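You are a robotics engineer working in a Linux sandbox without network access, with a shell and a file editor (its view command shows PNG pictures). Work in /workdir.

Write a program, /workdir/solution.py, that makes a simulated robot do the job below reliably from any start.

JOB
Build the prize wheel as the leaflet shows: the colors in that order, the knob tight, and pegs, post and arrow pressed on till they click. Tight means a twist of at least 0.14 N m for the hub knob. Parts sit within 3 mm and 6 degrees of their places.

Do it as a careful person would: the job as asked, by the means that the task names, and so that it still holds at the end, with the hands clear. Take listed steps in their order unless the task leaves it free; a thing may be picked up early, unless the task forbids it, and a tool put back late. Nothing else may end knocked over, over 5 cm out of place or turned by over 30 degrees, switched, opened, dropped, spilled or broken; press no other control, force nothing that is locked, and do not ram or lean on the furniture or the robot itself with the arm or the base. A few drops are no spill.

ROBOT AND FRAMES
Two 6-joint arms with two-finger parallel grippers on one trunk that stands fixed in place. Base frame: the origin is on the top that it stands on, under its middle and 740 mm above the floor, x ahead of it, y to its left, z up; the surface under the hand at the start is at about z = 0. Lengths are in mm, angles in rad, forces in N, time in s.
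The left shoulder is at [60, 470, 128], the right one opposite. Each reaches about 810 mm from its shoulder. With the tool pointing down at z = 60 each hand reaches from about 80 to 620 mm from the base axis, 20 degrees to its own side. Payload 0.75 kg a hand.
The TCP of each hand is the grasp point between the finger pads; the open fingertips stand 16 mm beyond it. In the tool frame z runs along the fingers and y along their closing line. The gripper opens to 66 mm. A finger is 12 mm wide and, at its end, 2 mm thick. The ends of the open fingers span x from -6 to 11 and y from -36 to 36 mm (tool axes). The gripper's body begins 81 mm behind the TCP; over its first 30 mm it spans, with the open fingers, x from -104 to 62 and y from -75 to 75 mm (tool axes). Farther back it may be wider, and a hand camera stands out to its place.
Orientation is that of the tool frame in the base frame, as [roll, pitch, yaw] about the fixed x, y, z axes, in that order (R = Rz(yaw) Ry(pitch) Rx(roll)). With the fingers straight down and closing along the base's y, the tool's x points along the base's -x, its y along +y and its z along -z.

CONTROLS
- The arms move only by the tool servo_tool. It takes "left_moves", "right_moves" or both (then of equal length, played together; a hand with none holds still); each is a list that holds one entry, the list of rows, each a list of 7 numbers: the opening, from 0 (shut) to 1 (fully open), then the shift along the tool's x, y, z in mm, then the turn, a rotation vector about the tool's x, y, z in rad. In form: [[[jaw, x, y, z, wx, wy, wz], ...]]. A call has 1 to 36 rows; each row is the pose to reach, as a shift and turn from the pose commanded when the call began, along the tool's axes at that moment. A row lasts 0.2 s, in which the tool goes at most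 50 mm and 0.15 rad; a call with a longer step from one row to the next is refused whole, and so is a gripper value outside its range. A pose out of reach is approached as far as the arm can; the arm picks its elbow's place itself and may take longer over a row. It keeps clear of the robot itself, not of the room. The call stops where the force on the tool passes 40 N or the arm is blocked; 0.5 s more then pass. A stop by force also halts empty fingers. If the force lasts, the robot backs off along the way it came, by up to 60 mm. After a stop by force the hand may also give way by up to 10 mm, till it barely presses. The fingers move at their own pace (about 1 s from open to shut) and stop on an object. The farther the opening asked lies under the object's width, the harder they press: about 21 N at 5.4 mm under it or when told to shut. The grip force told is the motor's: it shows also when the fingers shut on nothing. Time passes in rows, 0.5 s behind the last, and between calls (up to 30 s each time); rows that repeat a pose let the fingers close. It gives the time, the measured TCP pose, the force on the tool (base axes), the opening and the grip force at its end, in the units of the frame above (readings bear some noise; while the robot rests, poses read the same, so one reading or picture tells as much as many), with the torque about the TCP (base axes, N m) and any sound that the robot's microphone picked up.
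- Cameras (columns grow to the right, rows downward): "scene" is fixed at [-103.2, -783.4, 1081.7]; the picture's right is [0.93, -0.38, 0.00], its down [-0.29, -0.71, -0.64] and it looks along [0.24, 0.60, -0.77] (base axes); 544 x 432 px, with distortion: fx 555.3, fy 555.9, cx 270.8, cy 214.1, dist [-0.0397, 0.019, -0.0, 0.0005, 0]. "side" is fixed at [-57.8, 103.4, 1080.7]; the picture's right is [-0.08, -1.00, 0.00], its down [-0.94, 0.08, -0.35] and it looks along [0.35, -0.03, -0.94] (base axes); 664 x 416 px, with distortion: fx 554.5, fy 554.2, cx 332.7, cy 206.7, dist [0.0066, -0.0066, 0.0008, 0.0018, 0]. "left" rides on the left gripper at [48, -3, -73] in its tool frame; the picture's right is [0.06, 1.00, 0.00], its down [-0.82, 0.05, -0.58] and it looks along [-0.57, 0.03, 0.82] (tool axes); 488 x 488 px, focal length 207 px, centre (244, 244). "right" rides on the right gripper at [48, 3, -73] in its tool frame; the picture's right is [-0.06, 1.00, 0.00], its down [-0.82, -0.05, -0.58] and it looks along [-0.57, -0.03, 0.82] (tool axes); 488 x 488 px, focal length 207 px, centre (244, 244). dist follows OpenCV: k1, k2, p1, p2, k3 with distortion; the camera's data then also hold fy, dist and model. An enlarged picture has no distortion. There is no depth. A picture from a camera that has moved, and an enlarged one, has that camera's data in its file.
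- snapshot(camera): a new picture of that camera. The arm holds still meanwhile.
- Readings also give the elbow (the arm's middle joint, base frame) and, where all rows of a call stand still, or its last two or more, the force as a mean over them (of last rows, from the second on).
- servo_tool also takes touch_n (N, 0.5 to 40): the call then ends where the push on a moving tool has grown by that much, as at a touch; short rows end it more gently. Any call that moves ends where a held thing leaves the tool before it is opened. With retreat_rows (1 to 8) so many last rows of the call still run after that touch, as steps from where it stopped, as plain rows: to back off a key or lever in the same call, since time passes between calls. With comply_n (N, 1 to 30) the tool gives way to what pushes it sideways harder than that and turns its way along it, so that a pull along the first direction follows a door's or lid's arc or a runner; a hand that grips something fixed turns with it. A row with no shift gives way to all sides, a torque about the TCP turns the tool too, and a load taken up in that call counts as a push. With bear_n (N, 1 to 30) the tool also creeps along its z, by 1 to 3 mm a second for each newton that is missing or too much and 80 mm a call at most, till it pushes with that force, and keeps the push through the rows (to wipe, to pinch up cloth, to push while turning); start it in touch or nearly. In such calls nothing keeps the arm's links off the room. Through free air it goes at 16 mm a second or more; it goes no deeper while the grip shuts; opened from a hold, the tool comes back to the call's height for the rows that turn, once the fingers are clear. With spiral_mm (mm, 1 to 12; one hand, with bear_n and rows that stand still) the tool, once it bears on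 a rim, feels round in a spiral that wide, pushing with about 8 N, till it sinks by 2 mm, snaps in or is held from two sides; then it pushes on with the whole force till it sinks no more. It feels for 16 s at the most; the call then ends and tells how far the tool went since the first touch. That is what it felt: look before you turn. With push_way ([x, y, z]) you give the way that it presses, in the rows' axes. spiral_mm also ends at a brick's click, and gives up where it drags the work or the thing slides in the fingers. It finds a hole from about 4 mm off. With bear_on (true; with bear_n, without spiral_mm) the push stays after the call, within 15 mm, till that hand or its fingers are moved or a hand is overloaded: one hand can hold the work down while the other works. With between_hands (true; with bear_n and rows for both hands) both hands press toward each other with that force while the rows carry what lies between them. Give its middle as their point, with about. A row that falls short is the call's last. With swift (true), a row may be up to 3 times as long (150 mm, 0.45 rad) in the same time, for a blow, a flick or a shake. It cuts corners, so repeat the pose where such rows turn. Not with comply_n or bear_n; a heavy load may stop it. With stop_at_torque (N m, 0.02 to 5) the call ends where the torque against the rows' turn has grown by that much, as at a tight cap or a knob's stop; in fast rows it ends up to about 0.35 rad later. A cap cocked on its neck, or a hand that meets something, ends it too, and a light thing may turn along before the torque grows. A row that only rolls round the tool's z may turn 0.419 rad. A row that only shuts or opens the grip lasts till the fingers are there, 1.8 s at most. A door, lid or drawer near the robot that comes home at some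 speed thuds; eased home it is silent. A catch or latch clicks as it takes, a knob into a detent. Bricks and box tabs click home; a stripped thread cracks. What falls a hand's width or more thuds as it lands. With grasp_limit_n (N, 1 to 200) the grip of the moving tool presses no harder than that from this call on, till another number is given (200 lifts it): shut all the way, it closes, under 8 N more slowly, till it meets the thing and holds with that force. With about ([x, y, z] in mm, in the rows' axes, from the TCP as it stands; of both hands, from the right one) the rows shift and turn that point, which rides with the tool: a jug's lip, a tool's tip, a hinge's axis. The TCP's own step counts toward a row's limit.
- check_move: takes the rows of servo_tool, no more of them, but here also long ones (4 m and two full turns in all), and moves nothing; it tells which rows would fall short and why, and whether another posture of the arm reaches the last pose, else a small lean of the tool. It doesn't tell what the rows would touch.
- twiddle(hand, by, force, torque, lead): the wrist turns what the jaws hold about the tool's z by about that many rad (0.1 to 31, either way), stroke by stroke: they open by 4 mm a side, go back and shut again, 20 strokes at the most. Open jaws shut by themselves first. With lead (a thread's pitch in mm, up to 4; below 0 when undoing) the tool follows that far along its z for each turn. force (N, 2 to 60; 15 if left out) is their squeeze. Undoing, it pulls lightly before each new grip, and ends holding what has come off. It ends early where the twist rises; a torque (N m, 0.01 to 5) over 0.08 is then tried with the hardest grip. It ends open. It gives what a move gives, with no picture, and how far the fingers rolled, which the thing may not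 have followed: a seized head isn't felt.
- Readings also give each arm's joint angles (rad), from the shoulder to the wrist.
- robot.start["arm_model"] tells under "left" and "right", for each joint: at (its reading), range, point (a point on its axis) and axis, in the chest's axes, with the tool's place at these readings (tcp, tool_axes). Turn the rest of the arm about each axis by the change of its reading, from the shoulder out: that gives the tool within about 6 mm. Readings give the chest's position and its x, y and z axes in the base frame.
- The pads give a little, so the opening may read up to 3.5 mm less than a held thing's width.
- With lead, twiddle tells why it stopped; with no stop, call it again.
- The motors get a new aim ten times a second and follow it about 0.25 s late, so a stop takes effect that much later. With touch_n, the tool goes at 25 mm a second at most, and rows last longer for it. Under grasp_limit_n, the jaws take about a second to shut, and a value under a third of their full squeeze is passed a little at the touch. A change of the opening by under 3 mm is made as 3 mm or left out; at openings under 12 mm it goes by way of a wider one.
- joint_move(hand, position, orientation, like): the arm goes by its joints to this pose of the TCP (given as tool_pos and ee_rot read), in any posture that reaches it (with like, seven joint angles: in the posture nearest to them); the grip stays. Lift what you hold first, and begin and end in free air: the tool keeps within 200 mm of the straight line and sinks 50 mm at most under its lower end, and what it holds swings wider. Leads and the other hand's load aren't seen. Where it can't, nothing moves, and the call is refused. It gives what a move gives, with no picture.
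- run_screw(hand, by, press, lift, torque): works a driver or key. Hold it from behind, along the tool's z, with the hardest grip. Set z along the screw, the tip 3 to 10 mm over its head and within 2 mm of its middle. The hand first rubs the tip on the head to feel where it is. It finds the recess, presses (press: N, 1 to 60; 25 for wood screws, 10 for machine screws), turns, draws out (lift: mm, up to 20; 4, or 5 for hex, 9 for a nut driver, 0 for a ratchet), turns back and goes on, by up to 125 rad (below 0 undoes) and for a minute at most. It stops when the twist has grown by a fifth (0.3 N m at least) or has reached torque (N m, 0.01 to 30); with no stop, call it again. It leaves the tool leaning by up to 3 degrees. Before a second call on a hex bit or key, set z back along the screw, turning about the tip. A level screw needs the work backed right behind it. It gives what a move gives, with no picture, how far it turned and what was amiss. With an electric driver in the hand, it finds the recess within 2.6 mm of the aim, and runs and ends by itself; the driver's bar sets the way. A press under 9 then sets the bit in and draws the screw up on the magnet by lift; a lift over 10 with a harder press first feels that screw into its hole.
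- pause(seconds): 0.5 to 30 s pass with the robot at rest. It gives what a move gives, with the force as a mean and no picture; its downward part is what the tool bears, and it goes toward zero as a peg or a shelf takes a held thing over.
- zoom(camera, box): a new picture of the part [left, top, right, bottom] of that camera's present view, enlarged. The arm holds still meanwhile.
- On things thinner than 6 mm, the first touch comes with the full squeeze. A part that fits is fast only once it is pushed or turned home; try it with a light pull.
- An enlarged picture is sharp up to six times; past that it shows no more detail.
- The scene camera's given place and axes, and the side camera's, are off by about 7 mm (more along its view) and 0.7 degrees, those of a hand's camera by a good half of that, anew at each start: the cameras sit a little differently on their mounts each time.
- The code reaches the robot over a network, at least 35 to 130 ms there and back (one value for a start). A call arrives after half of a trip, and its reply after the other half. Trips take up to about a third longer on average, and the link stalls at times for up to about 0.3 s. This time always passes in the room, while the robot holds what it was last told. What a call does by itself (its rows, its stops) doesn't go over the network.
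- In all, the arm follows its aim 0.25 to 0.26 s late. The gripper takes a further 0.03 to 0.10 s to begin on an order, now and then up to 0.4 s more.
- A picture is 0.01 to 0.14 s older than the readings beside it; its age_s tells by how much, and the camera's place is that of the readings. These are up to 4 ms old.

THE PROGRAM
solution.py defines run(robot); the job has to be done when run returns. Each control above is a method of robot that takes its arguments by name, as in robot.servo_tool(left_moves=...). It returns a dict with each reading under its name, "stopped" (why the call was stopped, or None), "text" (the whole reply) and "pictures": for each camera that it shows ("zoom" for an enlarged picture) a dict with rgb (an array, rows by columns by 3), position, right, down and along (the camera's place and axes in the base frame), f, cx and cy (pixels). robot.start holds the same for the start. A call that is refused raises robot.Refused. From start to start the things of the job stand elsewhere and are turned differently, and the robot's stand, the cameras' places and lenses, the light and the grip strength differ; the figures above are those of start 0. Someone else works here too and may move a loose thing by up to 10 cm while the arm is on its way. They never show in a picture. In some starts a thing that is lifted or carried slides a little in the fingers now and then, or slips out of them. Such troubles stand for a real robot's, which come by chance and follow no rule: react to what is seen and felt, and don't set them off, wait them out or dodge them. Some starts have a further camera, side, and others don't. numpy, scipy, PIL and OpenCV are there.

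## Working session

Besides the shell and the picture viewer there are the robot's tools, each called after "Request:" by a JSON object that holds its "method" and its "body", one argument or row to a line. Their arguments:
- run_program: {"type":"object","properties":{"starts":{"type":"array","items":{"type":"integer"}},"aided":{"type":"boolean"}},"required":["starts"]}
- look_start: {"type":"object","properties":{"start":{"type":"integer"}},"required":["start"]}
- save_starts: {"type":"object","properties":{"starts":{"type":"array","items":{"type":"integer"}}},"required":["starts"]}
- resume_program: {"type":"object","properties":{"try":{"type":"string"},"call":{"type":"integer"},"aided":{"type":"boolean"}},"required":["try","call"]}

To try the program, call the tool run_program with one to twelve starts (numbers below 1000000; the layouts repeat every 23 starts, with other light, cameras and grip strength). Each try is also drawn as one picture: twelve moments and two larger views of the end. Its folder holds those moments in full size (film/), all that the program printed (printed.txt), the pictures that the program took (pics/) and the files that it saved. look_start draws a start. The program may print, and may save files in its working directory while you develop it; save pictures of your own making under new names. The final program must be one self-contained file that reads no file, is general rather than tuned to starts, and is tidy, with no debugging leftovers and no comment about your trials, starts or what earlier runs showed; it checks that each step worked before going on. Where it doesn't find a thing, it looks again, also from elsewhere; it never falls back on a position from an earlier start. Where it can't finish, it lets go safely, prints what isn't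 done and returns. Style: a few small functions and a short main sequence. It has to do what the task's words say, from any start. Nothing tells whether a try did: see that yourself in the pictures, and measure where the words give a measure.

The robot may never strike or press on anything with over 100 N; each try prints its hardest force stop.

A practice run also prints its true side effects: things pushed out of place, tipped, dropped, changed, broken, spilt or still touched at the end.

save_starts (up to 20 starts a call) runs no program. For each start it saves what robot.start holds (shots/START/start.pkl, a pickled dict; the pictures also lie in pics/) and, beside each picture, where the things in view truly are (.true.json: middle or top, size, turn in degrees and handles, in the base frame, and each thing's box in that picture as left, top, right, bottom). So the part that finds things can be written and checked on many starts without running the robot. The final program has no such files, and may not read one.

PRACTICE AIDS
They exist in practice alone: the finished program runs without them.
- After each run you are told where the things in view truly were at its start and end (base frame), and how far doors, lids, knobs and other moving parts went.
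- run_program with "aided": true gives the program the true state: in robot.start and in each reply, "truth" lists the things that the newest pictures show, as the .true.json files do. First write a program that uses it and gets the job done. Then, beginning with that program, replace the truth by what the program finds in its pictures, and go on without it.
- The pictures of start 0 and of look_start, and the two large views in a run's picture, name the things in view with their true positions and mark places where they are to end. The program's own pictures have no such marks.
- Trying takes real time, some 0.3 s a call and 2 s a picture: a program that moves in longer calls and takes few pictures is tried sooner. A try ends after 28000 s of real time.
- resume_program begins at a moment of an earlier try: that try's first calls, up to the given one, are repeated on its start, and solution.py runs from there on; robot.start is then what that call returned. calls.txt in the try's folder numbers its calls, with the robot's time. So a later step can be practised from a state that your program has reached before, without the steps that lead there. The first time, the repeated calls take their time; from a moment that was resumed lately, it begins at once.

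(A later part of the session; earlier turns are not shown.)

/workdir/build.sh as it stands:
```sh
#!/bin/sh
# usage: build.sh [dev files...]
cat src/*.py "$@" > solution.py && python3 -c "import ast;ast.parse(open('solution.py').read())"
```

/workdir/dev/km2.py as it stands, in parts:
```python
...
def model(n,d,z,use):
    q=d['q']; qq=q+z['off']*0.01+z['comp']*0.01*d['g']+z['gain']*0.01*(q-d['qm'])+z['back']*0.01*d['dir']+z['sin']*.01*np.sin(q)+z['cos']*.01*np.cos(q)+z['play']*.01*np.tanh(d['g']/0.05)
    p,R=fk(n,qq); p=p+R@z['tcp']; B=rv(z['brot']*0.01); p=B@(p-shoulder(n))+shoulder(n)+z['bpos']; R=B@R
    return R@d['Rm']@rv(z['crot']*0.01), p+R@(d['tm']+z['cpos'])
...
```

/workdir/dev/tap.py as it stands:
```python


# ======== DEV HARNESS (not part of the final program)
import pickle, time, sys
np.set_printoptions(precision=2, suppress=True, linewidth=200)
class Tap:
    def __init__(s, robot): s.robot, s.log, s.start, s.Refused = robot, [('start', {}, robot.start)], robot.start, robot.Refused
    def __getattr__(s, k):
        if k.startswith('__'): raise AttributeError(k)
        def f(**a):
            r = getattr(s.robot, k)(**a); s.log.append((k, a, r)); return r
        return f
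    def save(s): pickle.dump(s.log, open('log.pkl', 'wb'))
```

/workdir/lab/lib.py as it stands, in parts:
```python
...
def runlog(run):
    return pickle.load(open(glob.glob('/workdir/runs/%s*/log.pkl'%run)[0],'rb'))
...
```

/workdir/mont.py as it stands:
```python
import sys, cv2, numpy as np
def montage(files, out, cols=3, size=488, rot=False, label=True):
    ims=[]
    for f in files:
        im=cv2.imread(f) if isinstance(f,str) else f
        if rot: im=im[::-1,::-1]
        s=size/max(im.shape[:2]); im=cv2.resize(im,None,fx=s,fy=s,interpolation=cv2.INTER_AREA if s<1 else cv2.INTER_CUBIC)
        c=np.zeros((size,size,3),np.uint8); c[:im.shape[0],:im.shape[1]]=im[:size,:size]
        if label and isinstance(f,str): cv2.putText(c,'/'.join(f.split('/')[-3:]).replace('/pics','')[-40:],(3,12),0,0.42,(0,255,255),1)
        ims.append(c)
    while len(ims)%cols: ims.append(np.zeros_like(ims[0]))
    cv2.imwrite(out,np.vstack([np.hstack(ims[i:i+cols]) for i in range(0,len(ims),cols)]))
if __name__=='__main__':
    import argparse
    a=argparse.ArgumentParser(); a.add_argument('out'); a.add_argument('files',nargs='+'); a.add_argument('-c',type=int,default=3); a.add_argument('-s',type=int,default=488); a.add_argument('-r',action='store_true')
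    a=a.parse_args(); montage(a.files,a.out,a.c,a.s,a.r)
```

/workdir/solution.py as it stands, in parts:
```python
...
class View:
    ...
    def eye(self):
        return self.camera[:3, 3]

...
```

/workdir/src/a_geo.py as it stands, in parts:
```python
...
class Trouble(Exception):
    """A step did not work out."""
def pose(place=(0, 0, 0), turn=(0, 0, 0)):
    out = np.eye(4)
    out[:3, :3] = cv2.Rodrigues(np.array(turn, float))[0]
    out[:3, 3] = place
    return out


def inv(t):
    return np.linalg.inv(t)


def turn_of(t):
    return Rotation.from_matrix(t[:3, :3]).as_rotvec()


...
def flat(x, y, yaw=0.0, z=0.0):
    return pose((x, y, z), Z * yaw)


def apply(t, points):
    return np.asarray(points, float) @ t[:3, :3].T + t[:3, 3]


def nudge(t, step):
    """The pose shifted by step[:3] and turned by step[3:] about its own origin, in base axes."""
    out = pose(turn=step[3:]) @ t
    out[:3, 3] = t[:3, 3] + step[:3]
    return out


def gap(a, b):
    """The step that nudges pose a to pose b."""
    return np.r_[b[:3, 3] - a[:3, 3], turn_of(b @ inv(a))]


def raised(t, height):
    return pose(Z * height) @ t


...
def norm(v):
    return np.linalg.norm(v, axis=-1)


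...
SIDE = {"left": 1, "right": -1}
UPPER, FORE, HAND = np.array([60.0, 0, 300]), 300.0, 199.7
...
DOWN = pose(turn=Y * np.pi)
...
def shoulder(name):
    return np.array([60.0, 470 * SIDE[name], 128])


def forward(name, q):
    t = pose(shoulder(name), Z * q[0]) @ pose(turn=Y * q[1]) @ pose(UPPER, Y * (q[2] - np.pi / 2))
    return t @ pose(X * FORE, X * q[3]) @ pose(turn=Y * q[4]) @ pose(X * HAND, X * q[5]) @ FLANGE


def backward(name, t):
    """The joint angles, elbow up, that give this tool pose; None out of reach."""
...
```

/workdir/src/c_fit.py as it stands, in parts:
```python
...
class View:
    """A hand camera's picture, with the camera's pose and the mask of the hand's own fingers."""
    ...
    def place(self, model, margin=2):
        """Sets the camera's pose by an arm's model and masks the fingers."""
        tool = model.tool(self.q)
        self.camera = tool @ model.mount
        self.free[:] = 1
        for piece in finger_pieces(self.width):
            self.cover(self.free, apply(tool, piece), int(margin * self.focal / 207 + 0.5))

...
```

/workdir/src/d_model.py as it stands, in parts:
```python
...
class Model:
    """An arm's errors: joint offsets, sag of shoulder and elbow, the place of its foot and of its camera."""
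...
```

View /workdir/tmp/a.png

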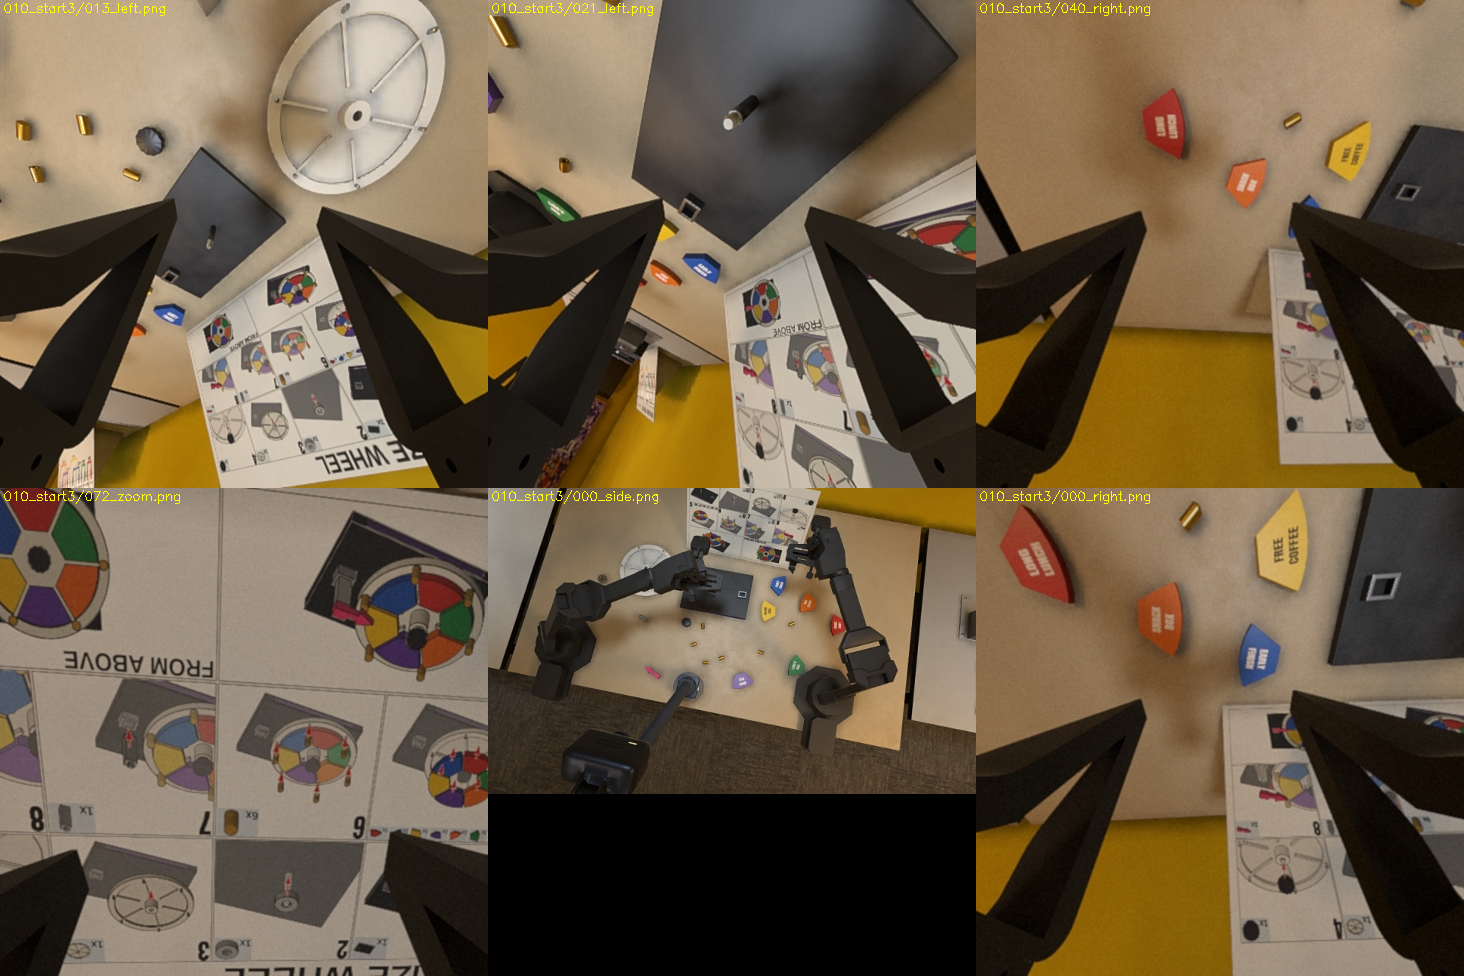

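```bash
cd /workdir && cat > lab/stiff.py <<'EOF'
from lib import *
def jac(n,q):
    t=forward(n,q); return np.array([gap(t,forward(n,q+d))/1e-5 for d in np.eye(6)*1e-5]).T
for run in ('009_start1','010_start3','010_start5','010_start7'):
    log=runlog(run); aim={}; D=[]
    for m,a,r in log:
        if m=='joint_move': aim[a['hand']]=pose(a['position'],Rotation.from_euler('xyz',a['orientation']).as_rotvec())
        if m=='servo_tool':
            for n in SIDE:
                if n+'_moves' in a:
                    row=a[n+'_moves'][0][-1]; aim[n]=aim[n]@pose(row[1:4],row[4:])
                    rd=pose(r[n+'_tool_pos'],Rotation.from_euler('xyz',r[n+'_ee_rot']).as_rotvec()); q=backward(n,rd); c=backward(n,aim[n])
                    J=jac(n,q); tau=J[:3].T@np.array(r[n+'_force'])/1000+J[3:].T@np.array(r[n+'_moment'])
                    D.append((q-c,tau))
    E=np.array([d[0] for d in D]); T=np.array([d[1] for d in D])
    out=[]
    for j in range(6):
        x=np.polyfit(E[:,j],T[:,j],1); out.append('%.0f%+.2f(%.2f)'%(x[0],x[1],np.std(T[:,j]-np.polyval(x,E[:,j]))))
    print(run,len(D),out)
print(log[5][2]['text'] if 'text' in log[5][2] else '', log[4][2]['text'], list(log[4][2]))
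EOF
cd lab && python3 stiff.py
```

```text
009_start1 35 ['7-0.01(0.89)', '-16-0.15(1.45)', '315-2.40(2.77)', '-15+0.02(0.22)', '-50-0.30(2.81)', '3-0.01(0.04)']
010_start3 29 ['18-0.14(0.92)', '-27+0.75(1.46)', '169-0.90(3.74)', '-6+0.05(0.25)', '23+0.03(3.16)', '3-0.01(0.04)']
010_start5 27 ['14-0.11(0.74)', '-1+0.14(1.16)', '93-1.08(3.62)', '-14-0.05(0.24)', '153-0.51(2.46)', '4-0.00(0.04)']
010_start7 27 ['15-0.23(1.15)', '-30+0.55(1.57)', '409-3.04(3.01)', '-34-0.03(0.26)', '-67-0.14(3.37)', '7+0.00(0.03)']
taken clock: 9.5
left_tool_pos: [338.0, 418.1, 246.0]
left_ee_rot: [3.14, -0.024, 2.958]
left_force: [13.5, -3.1, 8.1]
left_mean force: [12.87, -3.4, 6.82]
left_moment: [0.13, 0.37, 0.03]
left_gripper_width: 66.0
left_grip_force: 0.0
left_joint angles: [0.185, -0.236, 0.0, 1.765, -0.002, 1.637, 0.002]
left_elbow: [48.2, 471.8, 434.0]
right_tool_pos: [291.3, -429.1, 234.2]
right_ee_rot: [-3.136, -0.028, -3.14]
right_force: [7.3, 2.3, 2.4]
right_mean force: [7.39, 2.73, 2.32]
right_moment: [-0.08, 0.19, -0.04]
right_gripper_width: 66.0
right_grip_force: 0.1
right_joint angles: [0.176, -0.391, 0.0, 1.943, -0.002, 1.62, 0.173]
right_elbow: [1.0, -480.1, 428.1]
left joints allow a turn about the tool's z of: [2.967, -2.967]
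chest position: [0.0, -0.1, 128.0]
chest axes: [[1.0, 0.0, 0.0], [0.0, 1.0, 0.0], [0.0, 0.0, 1.0]] ['stopped', 'text', 'clock', 'left_tool_pos', 'left_ee_rot', 'left_force', 'left_mean force', 'left_moment', 'left_gripper_width', 'left_grip_force', 'left_joint angles', 'left_elbow', 'right_tool_pos', 'right_ee_rot', 'right_force', 'right_mean force', 'right_moment', 'right_gripper_width', 'right_grip_force', 'right_joint angles', 'right_elbow', "left joints allow a turn about the tool's z of", 'chest position', 'chest axes', 'truth', 'pictures']
```

```bash
cd /workdir && cat > src/e_arm.py <<'EOF'


# ---------------------------------------------------------------- moving one arm

OPEN = 66.0
STIFFNESS = np.array([43, 265, 227, 10.4, 37, 10.4]) * 1000


def between(a, b, share):
    return nudge(a, gap(a, b) * share)


def eased(count):
    """Shares of a way, for so many rows, that start and end gently."""
    t = np.arange(1, count + 1) / count
    return (t + t * t * (3 - 2 * t)) / 2


def jacobian(name, q):
    return np.array([gap(forward(name, q), forward(name, q + step)) for step in np.eye(6) * 1e-4]).T * 1e4


def lag(name, q):
    """How far each joint sags beyond its command, and how far friction keeps it behind."""
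    tool, heading = forward(name, q), pose(turn=Z * q[0])
    elbow = apply(pose(turn=Y * q[1]), UPPER)[0]
    load = (0.75 * elbow + heading[:3, 0] @ (1.25 * (tool[:3, 3] - shoulder(name)) + (72 - 1.25 * HAND) * tool[:3, 2])) / 100
    wrist = np.cross(Z, tool[:3, 2]) @ (heading @ pose(turn=Y * (q[1] + q[2] - np.pi / 2)) @ pose(turn=X * q[3]))[:3, :2]
    return np.r_[0, 2.1 + 2.9 * load, 6, 6.2 * wrist, 0] / 1000, np.array([2.7, 9.4 + 1.4 * load, 7, 3, 3, 4]) / 1000


class Arm:
    """An arm, led by its joint angles so that their sag and friction can be made up for."""

    def __init__(self, robot, name):
        self.robot, self.name, self.model = robot, name, Model(name)
        self.jaw, self.held, self.bias = OPEN, None, np.zeros((2, 6))
        self.note(robot.start)
        self.relax()

    def note(self, reply):
        turn = Rotation.from_euler("xyz", reply[self.name + "_ee_rot"]).as_rotvec()
        self.q = backward(self.name, pose(reply[self.name + "_tool_pos"], turn))
        self.width, self.reply = reply[self.name + "_gripper_width"], reply
        return reply

    @property
    def tool(self):
        return self.model.tool(self.q)

    def command(self, force=np.zeros(3)):
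        """The pose to command so that the joints come to their goal and the tool pushes with a force."""
        sag, band = lag(self.name, self.goal)
        bias = (self.bias[0] * (1 - self.lean) + self.bias[1] * (1 + self.lean)) / 2
        give = force @ jacobian(self.name, self.goal)[:3] / STIFFNESS if force.any() else 0
        return forward(self.name, self.goal - sag - bias + self.lean * band + give)

    def relax(self):
        """Commands the pose that just holds the arm where it is."""
        self.goal, self.lean = self.q, np.zeros(6)
        self.aim = self.command()
        angles = Rotation.from_matrix(self.aim[:3, :3]).as_euler("xyz")
        self.note(self.robot.joint_move(hand=self.name, position=self.aim[:3, 3].tolist(), orientation=angles.tolist(),
                                        like=[float(angle) for angle in self.reply[self.name + "_joint angles"]]))

    def follow(self, aims, **options):
        """Plays commanded poses as rows."""
        rows, start = [], self.aim
        for aim in aims:
            step = gap(self.aim, aim)
            count = int(max(norm(step[:3]) / 48, norm(step[3:]) / 0.14)) + 1
            rows += [between(self.aim, aim, (k + 1) / count) for k in range(count)]
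            self.aim = aim
        while rows:
            steps = list(itertools.takewhile(lambda step: norm(turn_of(step)) < 2.2, inv(start) @ rows[:36]))
            moves = [[self.jaw / OPEN, *step[:3, 3].tolist(), *turn_of(step).tolist()] for step in steps]
            self.note(self.robot.servo_tool(**{self.name + "_moves": [moves]}, **options))
            start, rows = rows[len(steps) - 1], rows[len(steps):]
            if self.reply["stopped"]:
                self.relax()
                raise Trouble(f"the {self.name} arm was stopped: {self.reply['stopped']}")

    def lead(self, path):
        """The commands for a path of joint angles; the first one takes up the joints' slack."""
        ahead = path[min(2, len(path) - 1)] - self.goal
        self.lean = np.where(ahead * self.lean < -0.002, 0.8 * np.sign(ahead), self.lean)
        aims = [self.command()]
        for q in path:
            self.goal, self.lean = q, np.clip(self.lean + (q - self.goal) / 0.002, -1, 1)
            aims.append(self.command())
        return aims

    def joint_line(self, start, end, pace=25.0):
        count = max(norm(gap(forward(self.name, start), forward(self.name, end))[:3]) / pace, abs(end - start).max() * 300 / pace)
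        return [start + (end - start) * share for share in eased(int(count) + 2)]

    def joints(self, tool):
        q = self.model.joints(tool)
        if q is None:
            raise Trouble(f"a pose is out of the {self.name} arm's reach")
        return q

    def glide(self, tool, pace=5.0):
        """Moves the tool along a straight line, by so many mm a row."""
        start = self.model.tool(self.goal)
        count = int(norm(gap(start, tool)[:3]) / pace) + 2
        aims = self.lead([self.joints(between(start, tool, share)) for share in eased(count)])
        self.follow(aims + aims[-1:])

    def settle(self, tool, tolerance, rise=20.0, tries=5):
        """Comes down to a pose with a run-up in every joint, again and again till it is hit."""
        goal = self.joints(tool)
        way = goal - self.joints(raised(tool, rise))
        start = goal - np.where(way < -0.002, -1, 1) * np.maximum(abs(way), (0.012, 0.02, 0.015, 0.015, 0.015, 0.02))
        for _ in range(tries):
            aims = self.lead(self.joint_line(self.goal, start, 10))
            aims += self.lead(self.joint_line(start, goal, 6))
            self.follow(aims + aims[-1:] * 2)
            miss = gap(self.tool, tool)
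            if norm(miss[:3] * (1, 1, 0.5)) < tolerance:
                break
            self.bias[(self.lean > 0).astype(int), range(6)] += np.clip(self.q - goal, -0.012, 0.012) * 0.85

    def grip(self, opening, **options):
        self.jaw = float(np.clip(opening, 0, OPEN))
        self.follow([self.aim] * 3, **options)

    def look(self, centre=None, size=0):
        """A picture; with a centre, an enlarged one that spans so many mm around it."""
        if centre is None:
            picture = self.robot.snapshot(camera=self.name)["pictures"][self.name]
        else:
            local = apply(inv(self.tool @ self.model.mount), centre)
            half = float(np.clip(size / 2 / local[2] * 207, 41, 240))
            middle = np.clip(local[:2] / local[2] * 207 + 244, half, 488 - half)
            corners = np.r_[middle - half, middle + half].round().astype(int).tolist()
            picture = self.robot.zoom(camera=self.name, box=corners)["pictures"]["zoom"]
        view = View(picture, self.name, self.width)
        view.place(self.model)
        return view
EOF
cat > dev/e10.py <<'EOF'
def run(robot):
    robot=Tap(robot); out=[]
    try:
        A=Arm(robot,'right')
        def go(T): a=A.lead(A.joint_line(A.goal,A.joints(T))); A.follow(a+a[-1:])
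        for (r,z,yaw,tilt) in ((560,75,0,0),(500,75,1.2,0),(330,75,-0.7,0),(560,110,0.4,0.85),(520,110,1.6,0.85),(640,80,0.2,-0.5)):
            T=flat(60+r*np.cos(-0.15),-470+r*np.sin(-0.15),yaw-0.15,z)@DOWN@pose(turn=Y*tilt)
            if A.model.joints(raised(T,22)) is None or A.model.joints(T)[4]<0.3: print('skip',r); continue
            go(raised(T,22)); s='%d %.1f %.1f travel %s |'%(r,yaw,tilt,gap(raised(T,22),A.tool)[:3].round(1))
            for k in range(5):
                A.settle(T,0.3,tries=1); s+=' %s'%gap(T,A.tool)[:3].round(1)
            print(s); s='   '
            for mode in ('glide','sh','cont'):
                for k in range(2):
                    A.settle(T,0.3,tries=2); T0=A.tool; s+=' '+mode
                    if mode=='glide':
                        A.glide(raised(T,-4),1.5); s+=' %s'%gap(T0,A.tool)[:3].round(1)
                        A.glide(raised(T,-14),2); s+='%s'%gap(T0,A.tool)[:3].round(1)
                    elif mode=='sh':
                        a=A.lead([A.goal+np.eye(6)[1]*d/r for d in (1.3,2.6,4)]); A.follow(a+a[-1:]); s+=' %s'%gap(T0,A.tool)[:3].round(1)
                    else:
                        goal=A.joints(T); way=goal-A.joints(raised(T,20)); start=goal-np.where(way<-0.002,-1,1)*np.maximum(abs(way),(0.012,0.02,0.015,0.015,0.015,0.02))
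                        a=A.lead(A.joint_line(A.goal,start,10)); a+=A.lead(A.joint_line(start,goal,6)+[A.joints(raised(T,-d)) for d in (2,4)]); A.follow(a+a[-1:]*2); s+=' %s'%gap(T0,A.tool)[:3].round(1)
            print(s)
        print(A.bias*1000)
        A.grip(0)
        for (r,yaw,tilt) in ((520,0,0),(480,0,0.5),(450,1.57,0.5)):
            T=flat(60+r*np.cos(-0.15),-470+r*np.sin(-0.15),yaw-0.15,60)@DOWN@pose(turn=Y*tilt)
            go(T)
            for k in range(30):
                T=raised(T,-4); A.glide(T,2)
                if gap(T,A.tool)[2]>4.5: break
            A.relax(); A.goal=A.q; T0=A.tool; J=jacobian(A.name,A.q); A.lean=np.clip(-J[2]/50,-1,1); print('touch',T0[:3,3])
            for F in (0,5,10,15,20,10,0):
                a=A.command(-Z*F*1.0); A.follow([between(A.aim,a,.5),a,a,a,a])
                print(' ',F,A.reply['right_mean force'],A.reply['right_moment'],((backward(A.name,A.aim)-A.q)*1000).round(),((A.q-A.goal)*1000).round(),gap(T0,A.tool)[:3].round(1))
            A.glide(raised(T0,50))
    finally:
        robot.save()
EOF
./build.sh dev/tap.py dev/e10.py
```

```text
(no output)
```

Request:
{"method": "run_program", "body": {
  "starts": [0],
  "aided": true
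}}

```text
start 0: the program crashed; ended at 471 s after 172 calls; force stops 1, the hardest at 40 N; side effects: none; picture: runs/011_start0/film.png
truly, at the start (base frame, mm): wheel base middle [324.0, 51.0, 37.0], turned -95.0 degrees; thrust bearing middle [53.0, 115.0, 6.0], turned -16.0 degrees; prize wheel disc middle [381.0, 354.0, 15.0], turned -94.0 degrees; red wedge middle [137.0, -272.0, 7.0], turned 130.0 degrees; blue wedge middle [369.0, -173.0, 7.0], turned 117.0 degrees; yellow wedge middle [282.0, -290.0, 7.0], turned 101.0 degrees; purple wedge middle [434.0, -289.0, 7.0], turned -62.0 degrees; orange wedge middle [476.0, -113.0, 7.0], turned -95.0 degrees; green wedge middle [130.0, -76.0, 7.0], turned 77.0 degrees; wheel peg middle [195.0, 186.0, 7.0], turned 112.0 degrees; wheel peg middle [123.0, 103.0, 7.0], turned 83.0 degrees; wheel peg middle [486.0, -13.0, 7.0], turned 56.0 degrees; wheel peg middle [366.0, 213.0, 7.0], turned 80.0 degrees; wheel peg middle [520.0, 87.0, 7.0], turned -51.0 degrees; wheel peg middle [491.0, 35.0, 7.0], turned 142.0 degrees; hub knob middle [117.0, 287.0, 11.0], turned -166.0 degrees
truly, at the end (base frame, mm): wheel base middle [324.0, 51.0, 37.0], turned -95.0 degrees; thrust bearing middle [53.0, 115.0, 6.0], turned -16.0 degrees; prize wheel disc middle [381.0, 354.0, 15.0], turned -94.0 degrees; red wedge middle [137.0, -272.0, 7.0], turned 130.0 degrees; blue wedge middle [369.0, -173.0, 7.0], turned 117.0 degrees; yellow wedge middle [282.0, -290.0, 7.0], turned 101.0 degrees; purple wedge middle [434.0, -289.0, 7.0], turned -62.0 degrees; orange wedge middle [476.0, -113.0, 7.0], turned -95.0 degrees; green wedge middle [130.0, -76.0, 7.0], turned 77.0 degrees; wheel peg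 middle [195.0, 186.0, 7.0], turned 112.0 degrees; wheel peg middle [123.0, 103.0, 7.0], turned 83.0 degrees; wheel peg middle [486.0, -13.0, 7.0], turned 56.0 degrees; wheel peg middle [366.0, 213.0, 7.0], turned 80.0 degrees; wheel peg middle [520.0, 87.0, 7.0], turned -51.0 degrees; wheel peg middle [491.0, 35.0, 7.0], turned 142.0 degrees; hub knob middle [117.0, 287.0, 11.0], turned -166.0 degrees
.5  0.  -0.3]
    glide [-0.9  3.1 -8.8][  0.6   3.4 -16.6] glide [ 0.6  0.6 -3.1][  0.3   0.5 -14.4] sh [-0.7  1.8 -6.2] sh [ 0.1  0.9 -3.8] cont [-0.4  0.5 -5. ] cont [-1.1 -0.4 -4.1]
640 0.2 -0.5 travel [-1.  -0.4 -2. ] | [0.5 0.  0.9] [-0.2  1.  -0. ] [-0.2  0.4 -0.4] [ 0.1 -1.7  0.5] [-0.2 -0.1 -1.5]
    glide [-0.8  1.2 -5.5][ -0.2   1.4 -13.7] glide [ 0.5  0.7 -5.1][  1.8   0.6 -14. ] sh [-0.   1.2 -3.3] sh [-0.1  1.4 -6.2] cont [-0.6  0.8 -4.5] cont [-0.2  0.3 -4.2]
[[ 0.    0.    0.    0.   -0.06  4.11]
 [ 0.35  1.55 -1.5  -0.01  0.    6.82]]
touch [ 573.1 -547.4   16.6]
  0 [2.15, 0.04, 5.65] [-0.07, -0.36, 0.01] [ 0. -8.  4. -1.  1. -2.] [-0.  1. -1.  1. -1. -4.] [ 0.4  0.  -0.1]
  5 [18.03, -2.43, 13.58] [0.02, 0.33, 0.03] [-0.  6.  2. -1.  9. -2.] [ -0.  -3.   7.   1. -10.  -4.] [ 0.2  0.1 -0.2]
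  10 [-3.73, 0.84, 10.66] [-0.08, -0.47, -0.03] [-0. 15. 10. -1.  7. -2.] [-0. -3.  5.  1. -7. -4.] [0.3 0.1 0. ]
  15 [12.22, -1.74, 21.05] [0.07, 0.31, -0.03] [ 1. 25. 16. -3.  8. -0.] [-1. -3.  6.  3. -8. -5.] [ 0.2  0.1 -0.2]
  20 [16.04, -2.23, 25.98] [0.18, 0.33, -0.05] [ 1. 36. 20. -3.  9. -0.] [ -1.  -4.   7.   3. -10.  -5.] [ 0.1  0.1 -0.2]
  10 [1.76, -0.76, 13.92] [-0.02, -0.4, -0.01] [ 1. 16.  8. -3.  9. -0.] [-1. -3.  7.  3. -9. -5.] [ 0.2  0.1 -0.1]
  0 [-4.49, 0.74, 4.44] [-0.1, -0.32, 0.01] [ 0. -4. -3. -1.  7. -2.] [-0. -3.  5.  1. -7. -4.] [ 0.2  0.  -0. ]
touch [ 533.3 -541.6   19.7]
  0 [12.27, -1.8, 7.37] [0.08, -0.03, 0.04] [-1. -6. -2.  1.  3.  1.] [ 0. -2.  5. -1. -3. -7.] [-0.4  0.1 -0.3]
  5 [19.12, -2.82, 15.95] [0.18, 0.37, 0.02] [-1.  4.  1.  1. -9.  1.] [ 0. -2.  6. -1. -4. -7.] [-0.5  0.1 -0.4]
  10 [2.86, -0.45, 19.86] [0.16, 0.33, 0.0] [ -1.  14.   3.   0. -21.   1.] [ 0. -4.  8. -1. -5. -7.] [-0.5  0.1 -0.4]
  15 [1.14, -0.06, 24.83] [-0.01, 0.15, 0.0] [ -0.  30.  -4.  -1. -23.   2.] [ -0. -11.  20.   0. -16.  -7.] [-0.6  0.1 -0.4]
Traceback (most recent call last):
  File "solution.py", line 779, in run
    a=A.command(-Z*F*1.0); A.follow([between(A.aim,a,.5),a,a,a,a])
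                           ~~~~~~~~^^^^^^^^^^^^^^^^^^^^^^^^^^^^^^^
  File "solution.py", line 500, in follow
    raise Trouble(f"the {self.name} arm was stopped: {self.reply['stopped']}")
<run_path>.Trouble: the right arm was stopped: None
```

```bash
cd /workdir && head -14 runs/011_start0/printed.txt; cd lab; python3 -c "
from lib import *
log=runlog('011'); print(log[-2][2]['text'][:700]); print(repr(log[-2][2]['stopped']))
print([i for i,l in enumerate(log) if l[2].get('stopped')])
"
```

```text
560 0.0 0.0 travel [ 0.6 -0.9  0.8] | [ 0.3 -0.  -1.7] [-0.4  0.2  0.2] [ 0.3 -0.2  1.6] [ 0.1 -0.5 -0.9] [-1.   0.4 -0.5]
    glide [ 0.8  0.4 -3.3][  0.4   0.4 -14.8] glide [ 0.1  0.  -5. ][ -0.2   0.1 -13.3] sh [-0.5  0.7 -4.1] sh [-0.1  0.2 -1.7] cont [ 1.8 -0.3 -5.8] cont [ 0.5 -0.5 -1.7]
500 1.2 0.0 travel [1.6 1.3 0.9] | [ 0.6  0.  -0.4] [-0.4  0.   0.5] [0.4 0.3 0. ] [ 0.1 -0.8  1.2] [ 0.5 -0.3 -0.5]
    glide [ 0.4  0.9 -3.5][  0.6   1.  -13. ] glide [-0.5  1.1 -5.1][ -0.2   1.1 -15. ] sh [ 0.3  1.7 -3.8] sh [-0.8  0.4 -4.2] cont [ 0.5  1.1 -5. ] cont [-0.8 -0.1 -4. ]
330 -0.7 0.0 travel [-0.1  1.8 -0.2] | [0.3 0.4 0.3] [ 0.9 -1.   0.2] [-0.4  1.8 -0.8] [-0.3 -0.8  1.3] [-0.5 -0.2 -0.6]
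    glide [-0.6  1.1 -4. ][ -0.3   0.7 -12.7] glide [ 0.6  1.1 -3.5][  1.    1.7 -13.2] sh [-0.   1.  -4.1] sh [-0.2  0.  -3. ] cont [-0.3  0.  -4. ] cont [-0.7  0.5 -4. ]
skip 560
520 1.6 0.8 travel [-0.9 -0.8  0.4] | [ 0.  -0.7 -0.3] [ 0.1 -0.2  0.7] [-0.2 -0.4 -0.1] [-0.7 -0.2  0.3] [-0.5  0.  -0.3]
    glide [-0.9  3.1 -8.8][  0.6   3.4 -16.6] glide [ 0.6  0.6 -3.1][  0.3   0.5 -14.4] sh [-0.7  1.8 -6.2] sh [ 0.1  0.9 -3.8] cont [-0.4  0.5 -5. ] cont [-1.1 -0.4 -4.1]
640 0.2 -0.5 travel [-1.  -0.4 -2. ] | [0.5 0.  0.9] [-0.2  1.  -0. ] [-0.2  0.4 -0.4] [ 0.1 -1.7  0.5] [-0.2 -0.1 -1.5]
    glide [-0.8  1.2 -5.5][ -0.2   1.4 -13.7] glide [ 0.5  0.7 -5.1][  1.8   0.6 -14. ] sh [-0.   1.2 -3.3] sh [-0.1  1.4 -6.2] cont [-0.6  0.8 -4.5] cont [-0.2  0.3 -4.2]
[[ 0.    0.    0.    0.   -0.06  4.11]
 [ 0.35  1.55 -1.5  -0.01  0.    6.82]]
touch [ 573.1 -547.4   16.6]
clock: 470.3
left_tool_pos: [284.2, 212.5, 296.4]
left_ee_rot: [3.135, -0.004, 3.14]
left_force: [0.3, -0.8, -0.1]
left_mean force: [-0.13, 0.05, 0.4]
left_moment: [0.03, 0.0, 0.03]
left_gripper_width: 66.0
left_grip_force: 0.1
left_joint angles: [0.855, -0.031, 0.0, 1.377, -0.002, 1.801, 0.853]
left_elbow: [93.1, 431.9, 430.1]
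right_tool_pos: [533.0, -540.8, 19.6]
right_ee_rot: [3.131, -0.499, 3.004]
right_force: [17.6, -2.2, 3.0]
right_mean force: [-27.21, 4.61, 27.38]
right_moment: [0.06, 0.32, -0.01]
right_gripper_width: 0.0
right_grip_force: 0.1
right_joint angles: [-0.15, 0.955, 0.0, 0.81, 0.005, 1.876, -0.01]
right_elbow: [335.9, -512.1, 253.0]
right joints allow a turn about the tool
'stopped in row 5 (right hand): the force on the tool passed its limit at 40 N (the readings are from after the stop); the commanded pose is now the measured one'
[171]
```

```bash
cd /workdir && cat > dev/e11.py <<'EOF'
def run(robot):
    robot=Tap(robot); out={}; rng=np.random.default_rng(0)
    try:
        A=Arm(robot,'right'); n=A.name
        def cmd(qs): A.follow([forward(n,q) for q in qs]); return (A.q-qs[-1])*1000
        T=flat(60+530*np.cos(-0.15),-470+530*np.sin(-0.15),0.3,90)@DOWN
        a=A.lead(A.joint_line(A.goal,A.joints(T))); A.follow(a); q0=A.goal
        d=np.array([1,1,1,1,-1,1.]); band=lag(n,q0)[1]
        for amp,rows,rest in ((12,1,2),(25,1,2),(50,1,2),(25,2,2),(25,4,2),(50,2,2),(50,4,2),(50,8,2),(25,2,0),(25,2,6)):
            E=[]
            for k in range(8):
                q=q0+rng.uniform(-.004,.004,6); s=q-d*(amp/1000+2*band); s2=q-d*amp/1000
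                E.append(cmd([s,s,s,s2]+[s2+(q-s2)*(i+1)/rows for i in range(rows)]+[q]*rest))
            E=np.array(E); print(amp,rows,rest,E.mean(0).round(1),E.std(0).round(1)); out[amp,rows,rest]=E
        for st in (2,4,7,10):
            q=q0.copy(); s=q-d*0.07; E=[cmd([s,s,s,(s+q)/2,q,q,q])]
            for k in range(10):
                q=q+d*st/1000; E.append(cmd([q,q,q]))
            out['step',st]=np.array(E)
    finally:
        pickle.dump(out,open('out.pkl','wb'))
EOF
./build.sh dev/tap.py dev/e11.py
```

```text
(no output)
```

Request:
{"method": "run_program", "body": {
  "starts": [0]
}}

```text
start 0: the program ran to its end; ended at 268 s after 126 calls; force stops 0; side effects: none; picture: runs/012_start0/film.png
truly, at the start (base frame, mm): wheel base middle [324.0, 51.0, 37.0], turned -95.0 degrees; thrust bearing middle [53.0, 115.0, 6.0], turned -16.0 degrees; prize wheel disc middle [381.0, 354.0, 15.0], turned -94.0 degrees; red wedge middle [137.0, -272.0, 7.0], turned 130.0 degrees; blue wedge middle [369.0, -173.0, 7.0], turned 117.0 degrees; yellow wedge middle [282.0, -290.0, 7.0], turned 101.0 degrees; purple wedge middle [434.0, -289.0, 7.0], turned -62.0 degrees; orange wedge middle [476.0, -113.0, 7.0], turned -95.0 degrees; green wedge middle [130.0, -76.0, 7.0], turned 77.0 degrees; wheel peg middle [195.0, 186.0, 7.0], turned 112.0 degrees; wheel peg middle [123.0, 103.0, 7.0], turned 83.0 degrees; wheel peg middle [486.0, -13.0, 7.0], turned 56.0 degrees; wheel peg middle [366.0, 213.0, 7.0], turned 80.0 degrees; wheel peg middle [520.0, 87.0, 7.0], turned -51.0 degrees; wheel peg middle [491.0, 35.0, 7.0], turned 142.0 degrees; hub knob middle [117.0, 287.0, 11.0], turned -166.0 degrees
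truly, at the end (base frame, mm): wheel base middle [324.0, 51.0, 37.0], turned -95.0 degrees; thrust bearing middle [53.0, 115.0, 6.0], turned -16.0 degrees; prize wheel disc middle [381.0, 354.0, 15.0], turned -94.0 degrees; red wedge middle [137.0, -272.0, 7.0], turned 130.0 degrees; blue wedge middle [369.0, -173.0, 7.0], turned 117.0 degrees; yellow wedge middle [282.0, -290.0, 7.0], turned 101.0 degrees; purple wedge middle [434.0, -289.0, 7.0], turned -62.0 degrees; orange wedge middle [476.0, -113.0, 7.0], turned -95.0 degrees; green wedge middle [130.0, -76.0, 7.0], turned 77.0 degrees; wheel peg middle [195.0, 186.0, 7.0], turned 112.0 degrees; wheel peg middle [123.0, 103.0, 7.0], turned 83.0 degrees; wheel peg middle [486.0, -13.0, 7.0], turned 56.0 degrees; wheel peg middle [366.0, 213.0, 7.0], turned 80.0 degrees; wheel peg middle [520.0, 87.0, 7.0], turned -51.0 degrees; wheel peg middle [491.0, 35.0, 7.0], turned 142.0 degrees; hub knob middle [117.0, 287.0, 11.0], turned -166.0 degrees
12 1 2 [-2.8  4.8  2.  -2.3  1.9 -5. ] [2.  4.  8.5 1.8 5.  2.7]
25 1 2 [-2.5  4.5  5.9 -2.8 -2.6 -2.7] [1.5 2.6 5.4 2.3 4.2 2.4]
50 1 2 [-3.5  3.5  1.7 -2.2  2.  -4.8] [1.6 3.4 6.4 1.4 5.2 1.4]
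25 2 2 [-2.1  5.1  0.4 -4.7  2.5 -4.8] [1.  2.9 5.8 2.  3.8 2.2]
25 4 2 [-2.7  5.1  2.  -4.7  0.3 -3.8] [1.  3.3 5.7 1.8 4.4 2.5]
50 2 2 [-2.2  4.4  0.2 -3.8  3.2 -2.4] [1.4 2.9 6.7 3.2 6.1 2.2]
50 4 2 [-2.3  5.4  0.3 -3.6  1.3 -4. ] [1.4 3.5 6.1 1.7 5.1 2.4]
50 8 2 [-2.8  7.7 -3.7 -2.6  5.2 -3.9] [1.4 2.2 3.5 2.8 3.1 3.6]
25 2 0 [-3.2  6.  -5.4 -5.5  7.1 -5.6] [1.4 3.4 7.8 0.9 5.5 2.5]
25 2 6 [-3.2  6.  -0.1 -3.8  3.6 -3.6] [1.5 2.1 4.7 2.2 3.  2.3]
```

```bash
cd /workdir/lab; cat > st2.py <<'EOF'
from lib import *
o=pickle.load(open('/workdir/runs/012_start0/out.pkl','rb'))
for k in ((25,2,2),(50,8,2),(25,2,6)): print(k); print(o[k].round(1))
for st in (2,4,7,10):
    E=o['step',st]; print(st); print(np.c_[E.round(1),np.r_[np.zeros((1,6)),np.diff(E,axis=0)+np.array([1,1,1,1,-1,1])*st].round(1)])
E=np.concatenate([o[k] for k in o if k[0]!='step']); print(np.corrcoef(E.T).round(2))
EOF
python3 st2.py
```

```text
(25, 2, 2)
[[ -1.6   2.4   4.6  -4.2   1.   -5.4]
 [ -0.8   6.3   1.2  -4.    0.8  -6.6]
 [ -2.8   3.7   2.2  -5.1   2.   -6.3]
 [ -2.5  10.9 -11.2  -4.3   8.9  -5.3]
 [ -1.5   1.1  10.3  -0.2  -3.6  -0. ]
 [ -3.3   6.7   1.1  -6.6  -0.9  -7.4]
 [ -3.3   6.5  -2.8  -5.9   5.   -2.8]
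 [ -0.6   3.2  -1.8  -6.9   6.5  -4.5]]
(50, 8, 2)
[[ -3.3  11.7  -5.3   1.5   8.   -6.5]
 [ -0.6   6.7   1.2  -3.3   2.2   2.8]
 [ -4.1   8.5  -5.6   0.7   5.9  -8.8]
 [ -2.8   6.9  -4.5  -6.8   7.   -0.8]
 [ -3.9   5.3  -4.4  -1.3   4.9  -4.6]
 [ -1.7   7.6  -1.1  -4.5   4.5  -0.9]
 [ -1.   10.1 -10.2  -5.7   9.6  -5.1]
 [ -4.7   4.7   0.4  -1.2  -0.6  -7. ]]
(25, 2, 6)
[[-1.8  3.5  4.5 -6.5  1.1 -3.3]
 [-2.   4.7  5.6 -4.5  0.6 -3.2]
 [-1.3  5.9  0.8 -6.1  1.7  0.9]
 [-5.1  4.2  0.8 -1.9  4.4 -7.1]
 [-5.1  8.  -4.6 -3.8  6.7 -5.4]
 [-2.8  6.   4.  -4.3 -0.3 -2.3]
 [-5.1  5.6 -2.7  0.9  5.3 -2.8]
 [-2.5 10.3 -8.9 -4.   8.8 -5.2]]
2
[[ 2.1  6.4 -1.7 -6.3  4.5 -0.7  0.   0.   0.   0.   0.   0. ]
 [ 0.8  9.1  0.5 -3.9  0.8  4.5  0.6  4.6  4.2  4.4 -5.6  7.1]
 [-0.3  7.4  3.9 -5.9 -3.   3.4  0.9  0.4  5.4  0.  -5.8  0.9]
 [-1.9  3.7  8.4 -4.3 -6.2  3.3  0.4 -1.7  6.5  3.6 -5.3  1.9]
 [-0.8  2.9 11.4 -7.1 -8.6  2.5  3.1  1.2  5.  -0.8 -4.4  1.2]
 [-2.6  6.8  8.  -3.9 -1.   2.1  0.2  5.9 -1.4  5.3  5.6  1.6]
 [-2.8  5.9  5.4 -4.   1.4 -0.4  1.8  1.1 -0.6  1.8  0.3 -0.4]
 [-2.8  6.3  3.1 -4.2  2.1 -0.6  2.   2.4 -0.3  1.9 -1.3  1.8]
 [-2.3  4.9  4.5 -6.1  0.1 -0.2  2.4  0.6  3.3  0.1 -3.9  2.4]
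 [-4.7  2.9  7.9 -4.5 -3.9 -3.3 -0.4 -0.   5.5  3.6 -6.  -1.1]
 [-3.4  1.  10.8 -6.4 -6.9 -4.   3.4  0.1  4.9  0.  -5.   1.3]]
4
[[ -2.1  12.1   2.1  -3.8  -2.6  -0.2   0.    0.    0.    0.    0.    0. ]
 [ -4.1   7.7   4.4  -5.1  -5.6  -4.5   2.   -0.4   6.4   2.7  -6.9  -0.3]
 [ -4.8   7.3   3.   -3.6  -3.   -6.    3.3   3.7   2.6   5.5  -1.4   2.6]
 [ -4.3   5.6   3.   -6.6  -2.6  -5.6   4.5   2.3   4.    1.   -3.7   4.3]
 [ -5.5   8.8   3.5  -5.4  -2.4  -7.6   2.8   7.2   4.5   5.2  -3.7   2.1]
 [ -2.5  12.4  -2.4  -4.8   3.4  -4.1   7.    7.6  -1.9   4.5   1.8   7.4]
 [ -3.2   9.1  -0.6  -4.4   1.5  -0.7   3.2   0.7   5.8   4.4  -6.    7.5]
 [ -5.    5.4   2.2  -3.   -1.3  -5.4   2.3   0.2   6.8   5.5  -6.8  -0.8]
 [ -4.2   8.4  -0.5  -2.    0.7  -5.6   4.7   7.1   1.3   5.   -2.    3.9]
 [ -3.8   3.2   7.9  -6.2  -5.7  -5.4   4.4  -1.2  12.4  -0.2 -10.4   4.2]
 [ -3.9   9.3   3.7  -4.1  -1.9   0.5   3.9  10.1  -0.1   6.1  -0.2   9.9]]
7
[[ -4.2  11.9 -10.1  -2.7   4.7  -4.5   0.    0.    0.    0.    0.    0. ]
 [ -3.1   8.3  -5.9  -5.8   3.5  -2.8   8.1   3.4  11.1   3.9  -8.2   8.6]
 [ -2.9   6.7  -2.7  -5.8   1.4  -5.6   7.2   5.4  10.2   7.   -9.1   4.3]
 [ -1.6  10.6  -5.1  -4.4   4.1   0.5   8.3  10.9   4.6   8.4  -4.3  13.1]
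 [ -2.5   9.7  -9.   -6.    7.4  -2.3   6.1   6.1   3.1   5.4  -3.6   4.2]
 [ -2.5   7.5  -5.2  -7.9   5.2  -5.2   7.    4.8  10.8   5.1  -9.3   4. ]
 [ -5.2   8.5  -4.1  -5.1   5.1  -0.8   4.3   8.    8.1   9.8  -7.1  11.5]
 [ -4.9   8.1  -8.1  -5.9   9.1  -3.7   7.3   6.6   3.    6.2  -3.    4.1]
 [ -3.    4.1   0.9  -7.9   1.9  -5.2   9.    3.   16.    5.  -14.2   5.4]
 [ -3.2   3.6   2.7  -3.6   2.5  -1.    6.8   6.5   8.8  11.4  -6.4  11.3]
 [ -3.3   5.6  -1.7  -5.7   5.7  -3.2   6.9   9.    2.6   4.9  -3.8   4.7]]
10
[[ -1.2   7.    1.3  -5.9  -0.   -4.1   0.    0.    0.    0.    0.    0. ]
 [ -2.1   7.    1.9  -6.7  -0.7   1.9   9.1   9.9  10.6   9.1 -10.7  16. ]
 [ -0.9   7.8  -1.3  -8.    2.1   2.9  11.2  10.8   6.8   8.8  -7.2  11. ]
 [ -2.2   9.8  -8.6  -0.4  10.3  -3.1   8.7  12.1   2.8  17.5  -1.8   4. ]
 [ -2.4   7.2  -3.4  -5.2   4.1  -6.6   9.8   7.4  15.1   5.3 -16.2   6.5]
 [ -1.3   7.7  -1.3  -6.6   1.6  -0.5  11.1  10.5  12.1   8.5 -12.5  16.1]
 [ -2.4   8.5   0.9  -4.4   0.9   2.6   8.9  10.9  12.2  12.2 -10.7  13.1]
 [ -2.3   0.6   9.8  -3.9  -4.6  -2.3  10.2   2.1  18.9  10.5 -15.5   5.1]
 [ -1.8   1.5   4.7  -5.6   3.6  -4.6  10.5  10.9   4.9   8.3  -1.8   7.7]
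 [ -8.6  -6.7   0.3 -13.9   2.6   4.3   3.2   1.8   5.6   1.7 -11.   18.9]
 [-18.4 -22.    0.4 -24.3   0.8  -2.4   0.2  -5.3  10.1  -0.3 -11.8   3.3]]
[[ 1.   -0.02  0.03 -0.41 -0.04  0.57]
 [-0.02  1.   -0.86  0.03  0.73 -0.08]
 [ 0.03 -0.86  1.    0.08 -0.93  0.12]
 [-0.41  0.03  0.08  1.   -0.05 -0.24]
 [-0.04  0.73 -0.93 -0.05  1.   -0.13]
 [ 0.57 -0.08  0.12 -0.24 -0.13  1.  ]]
```

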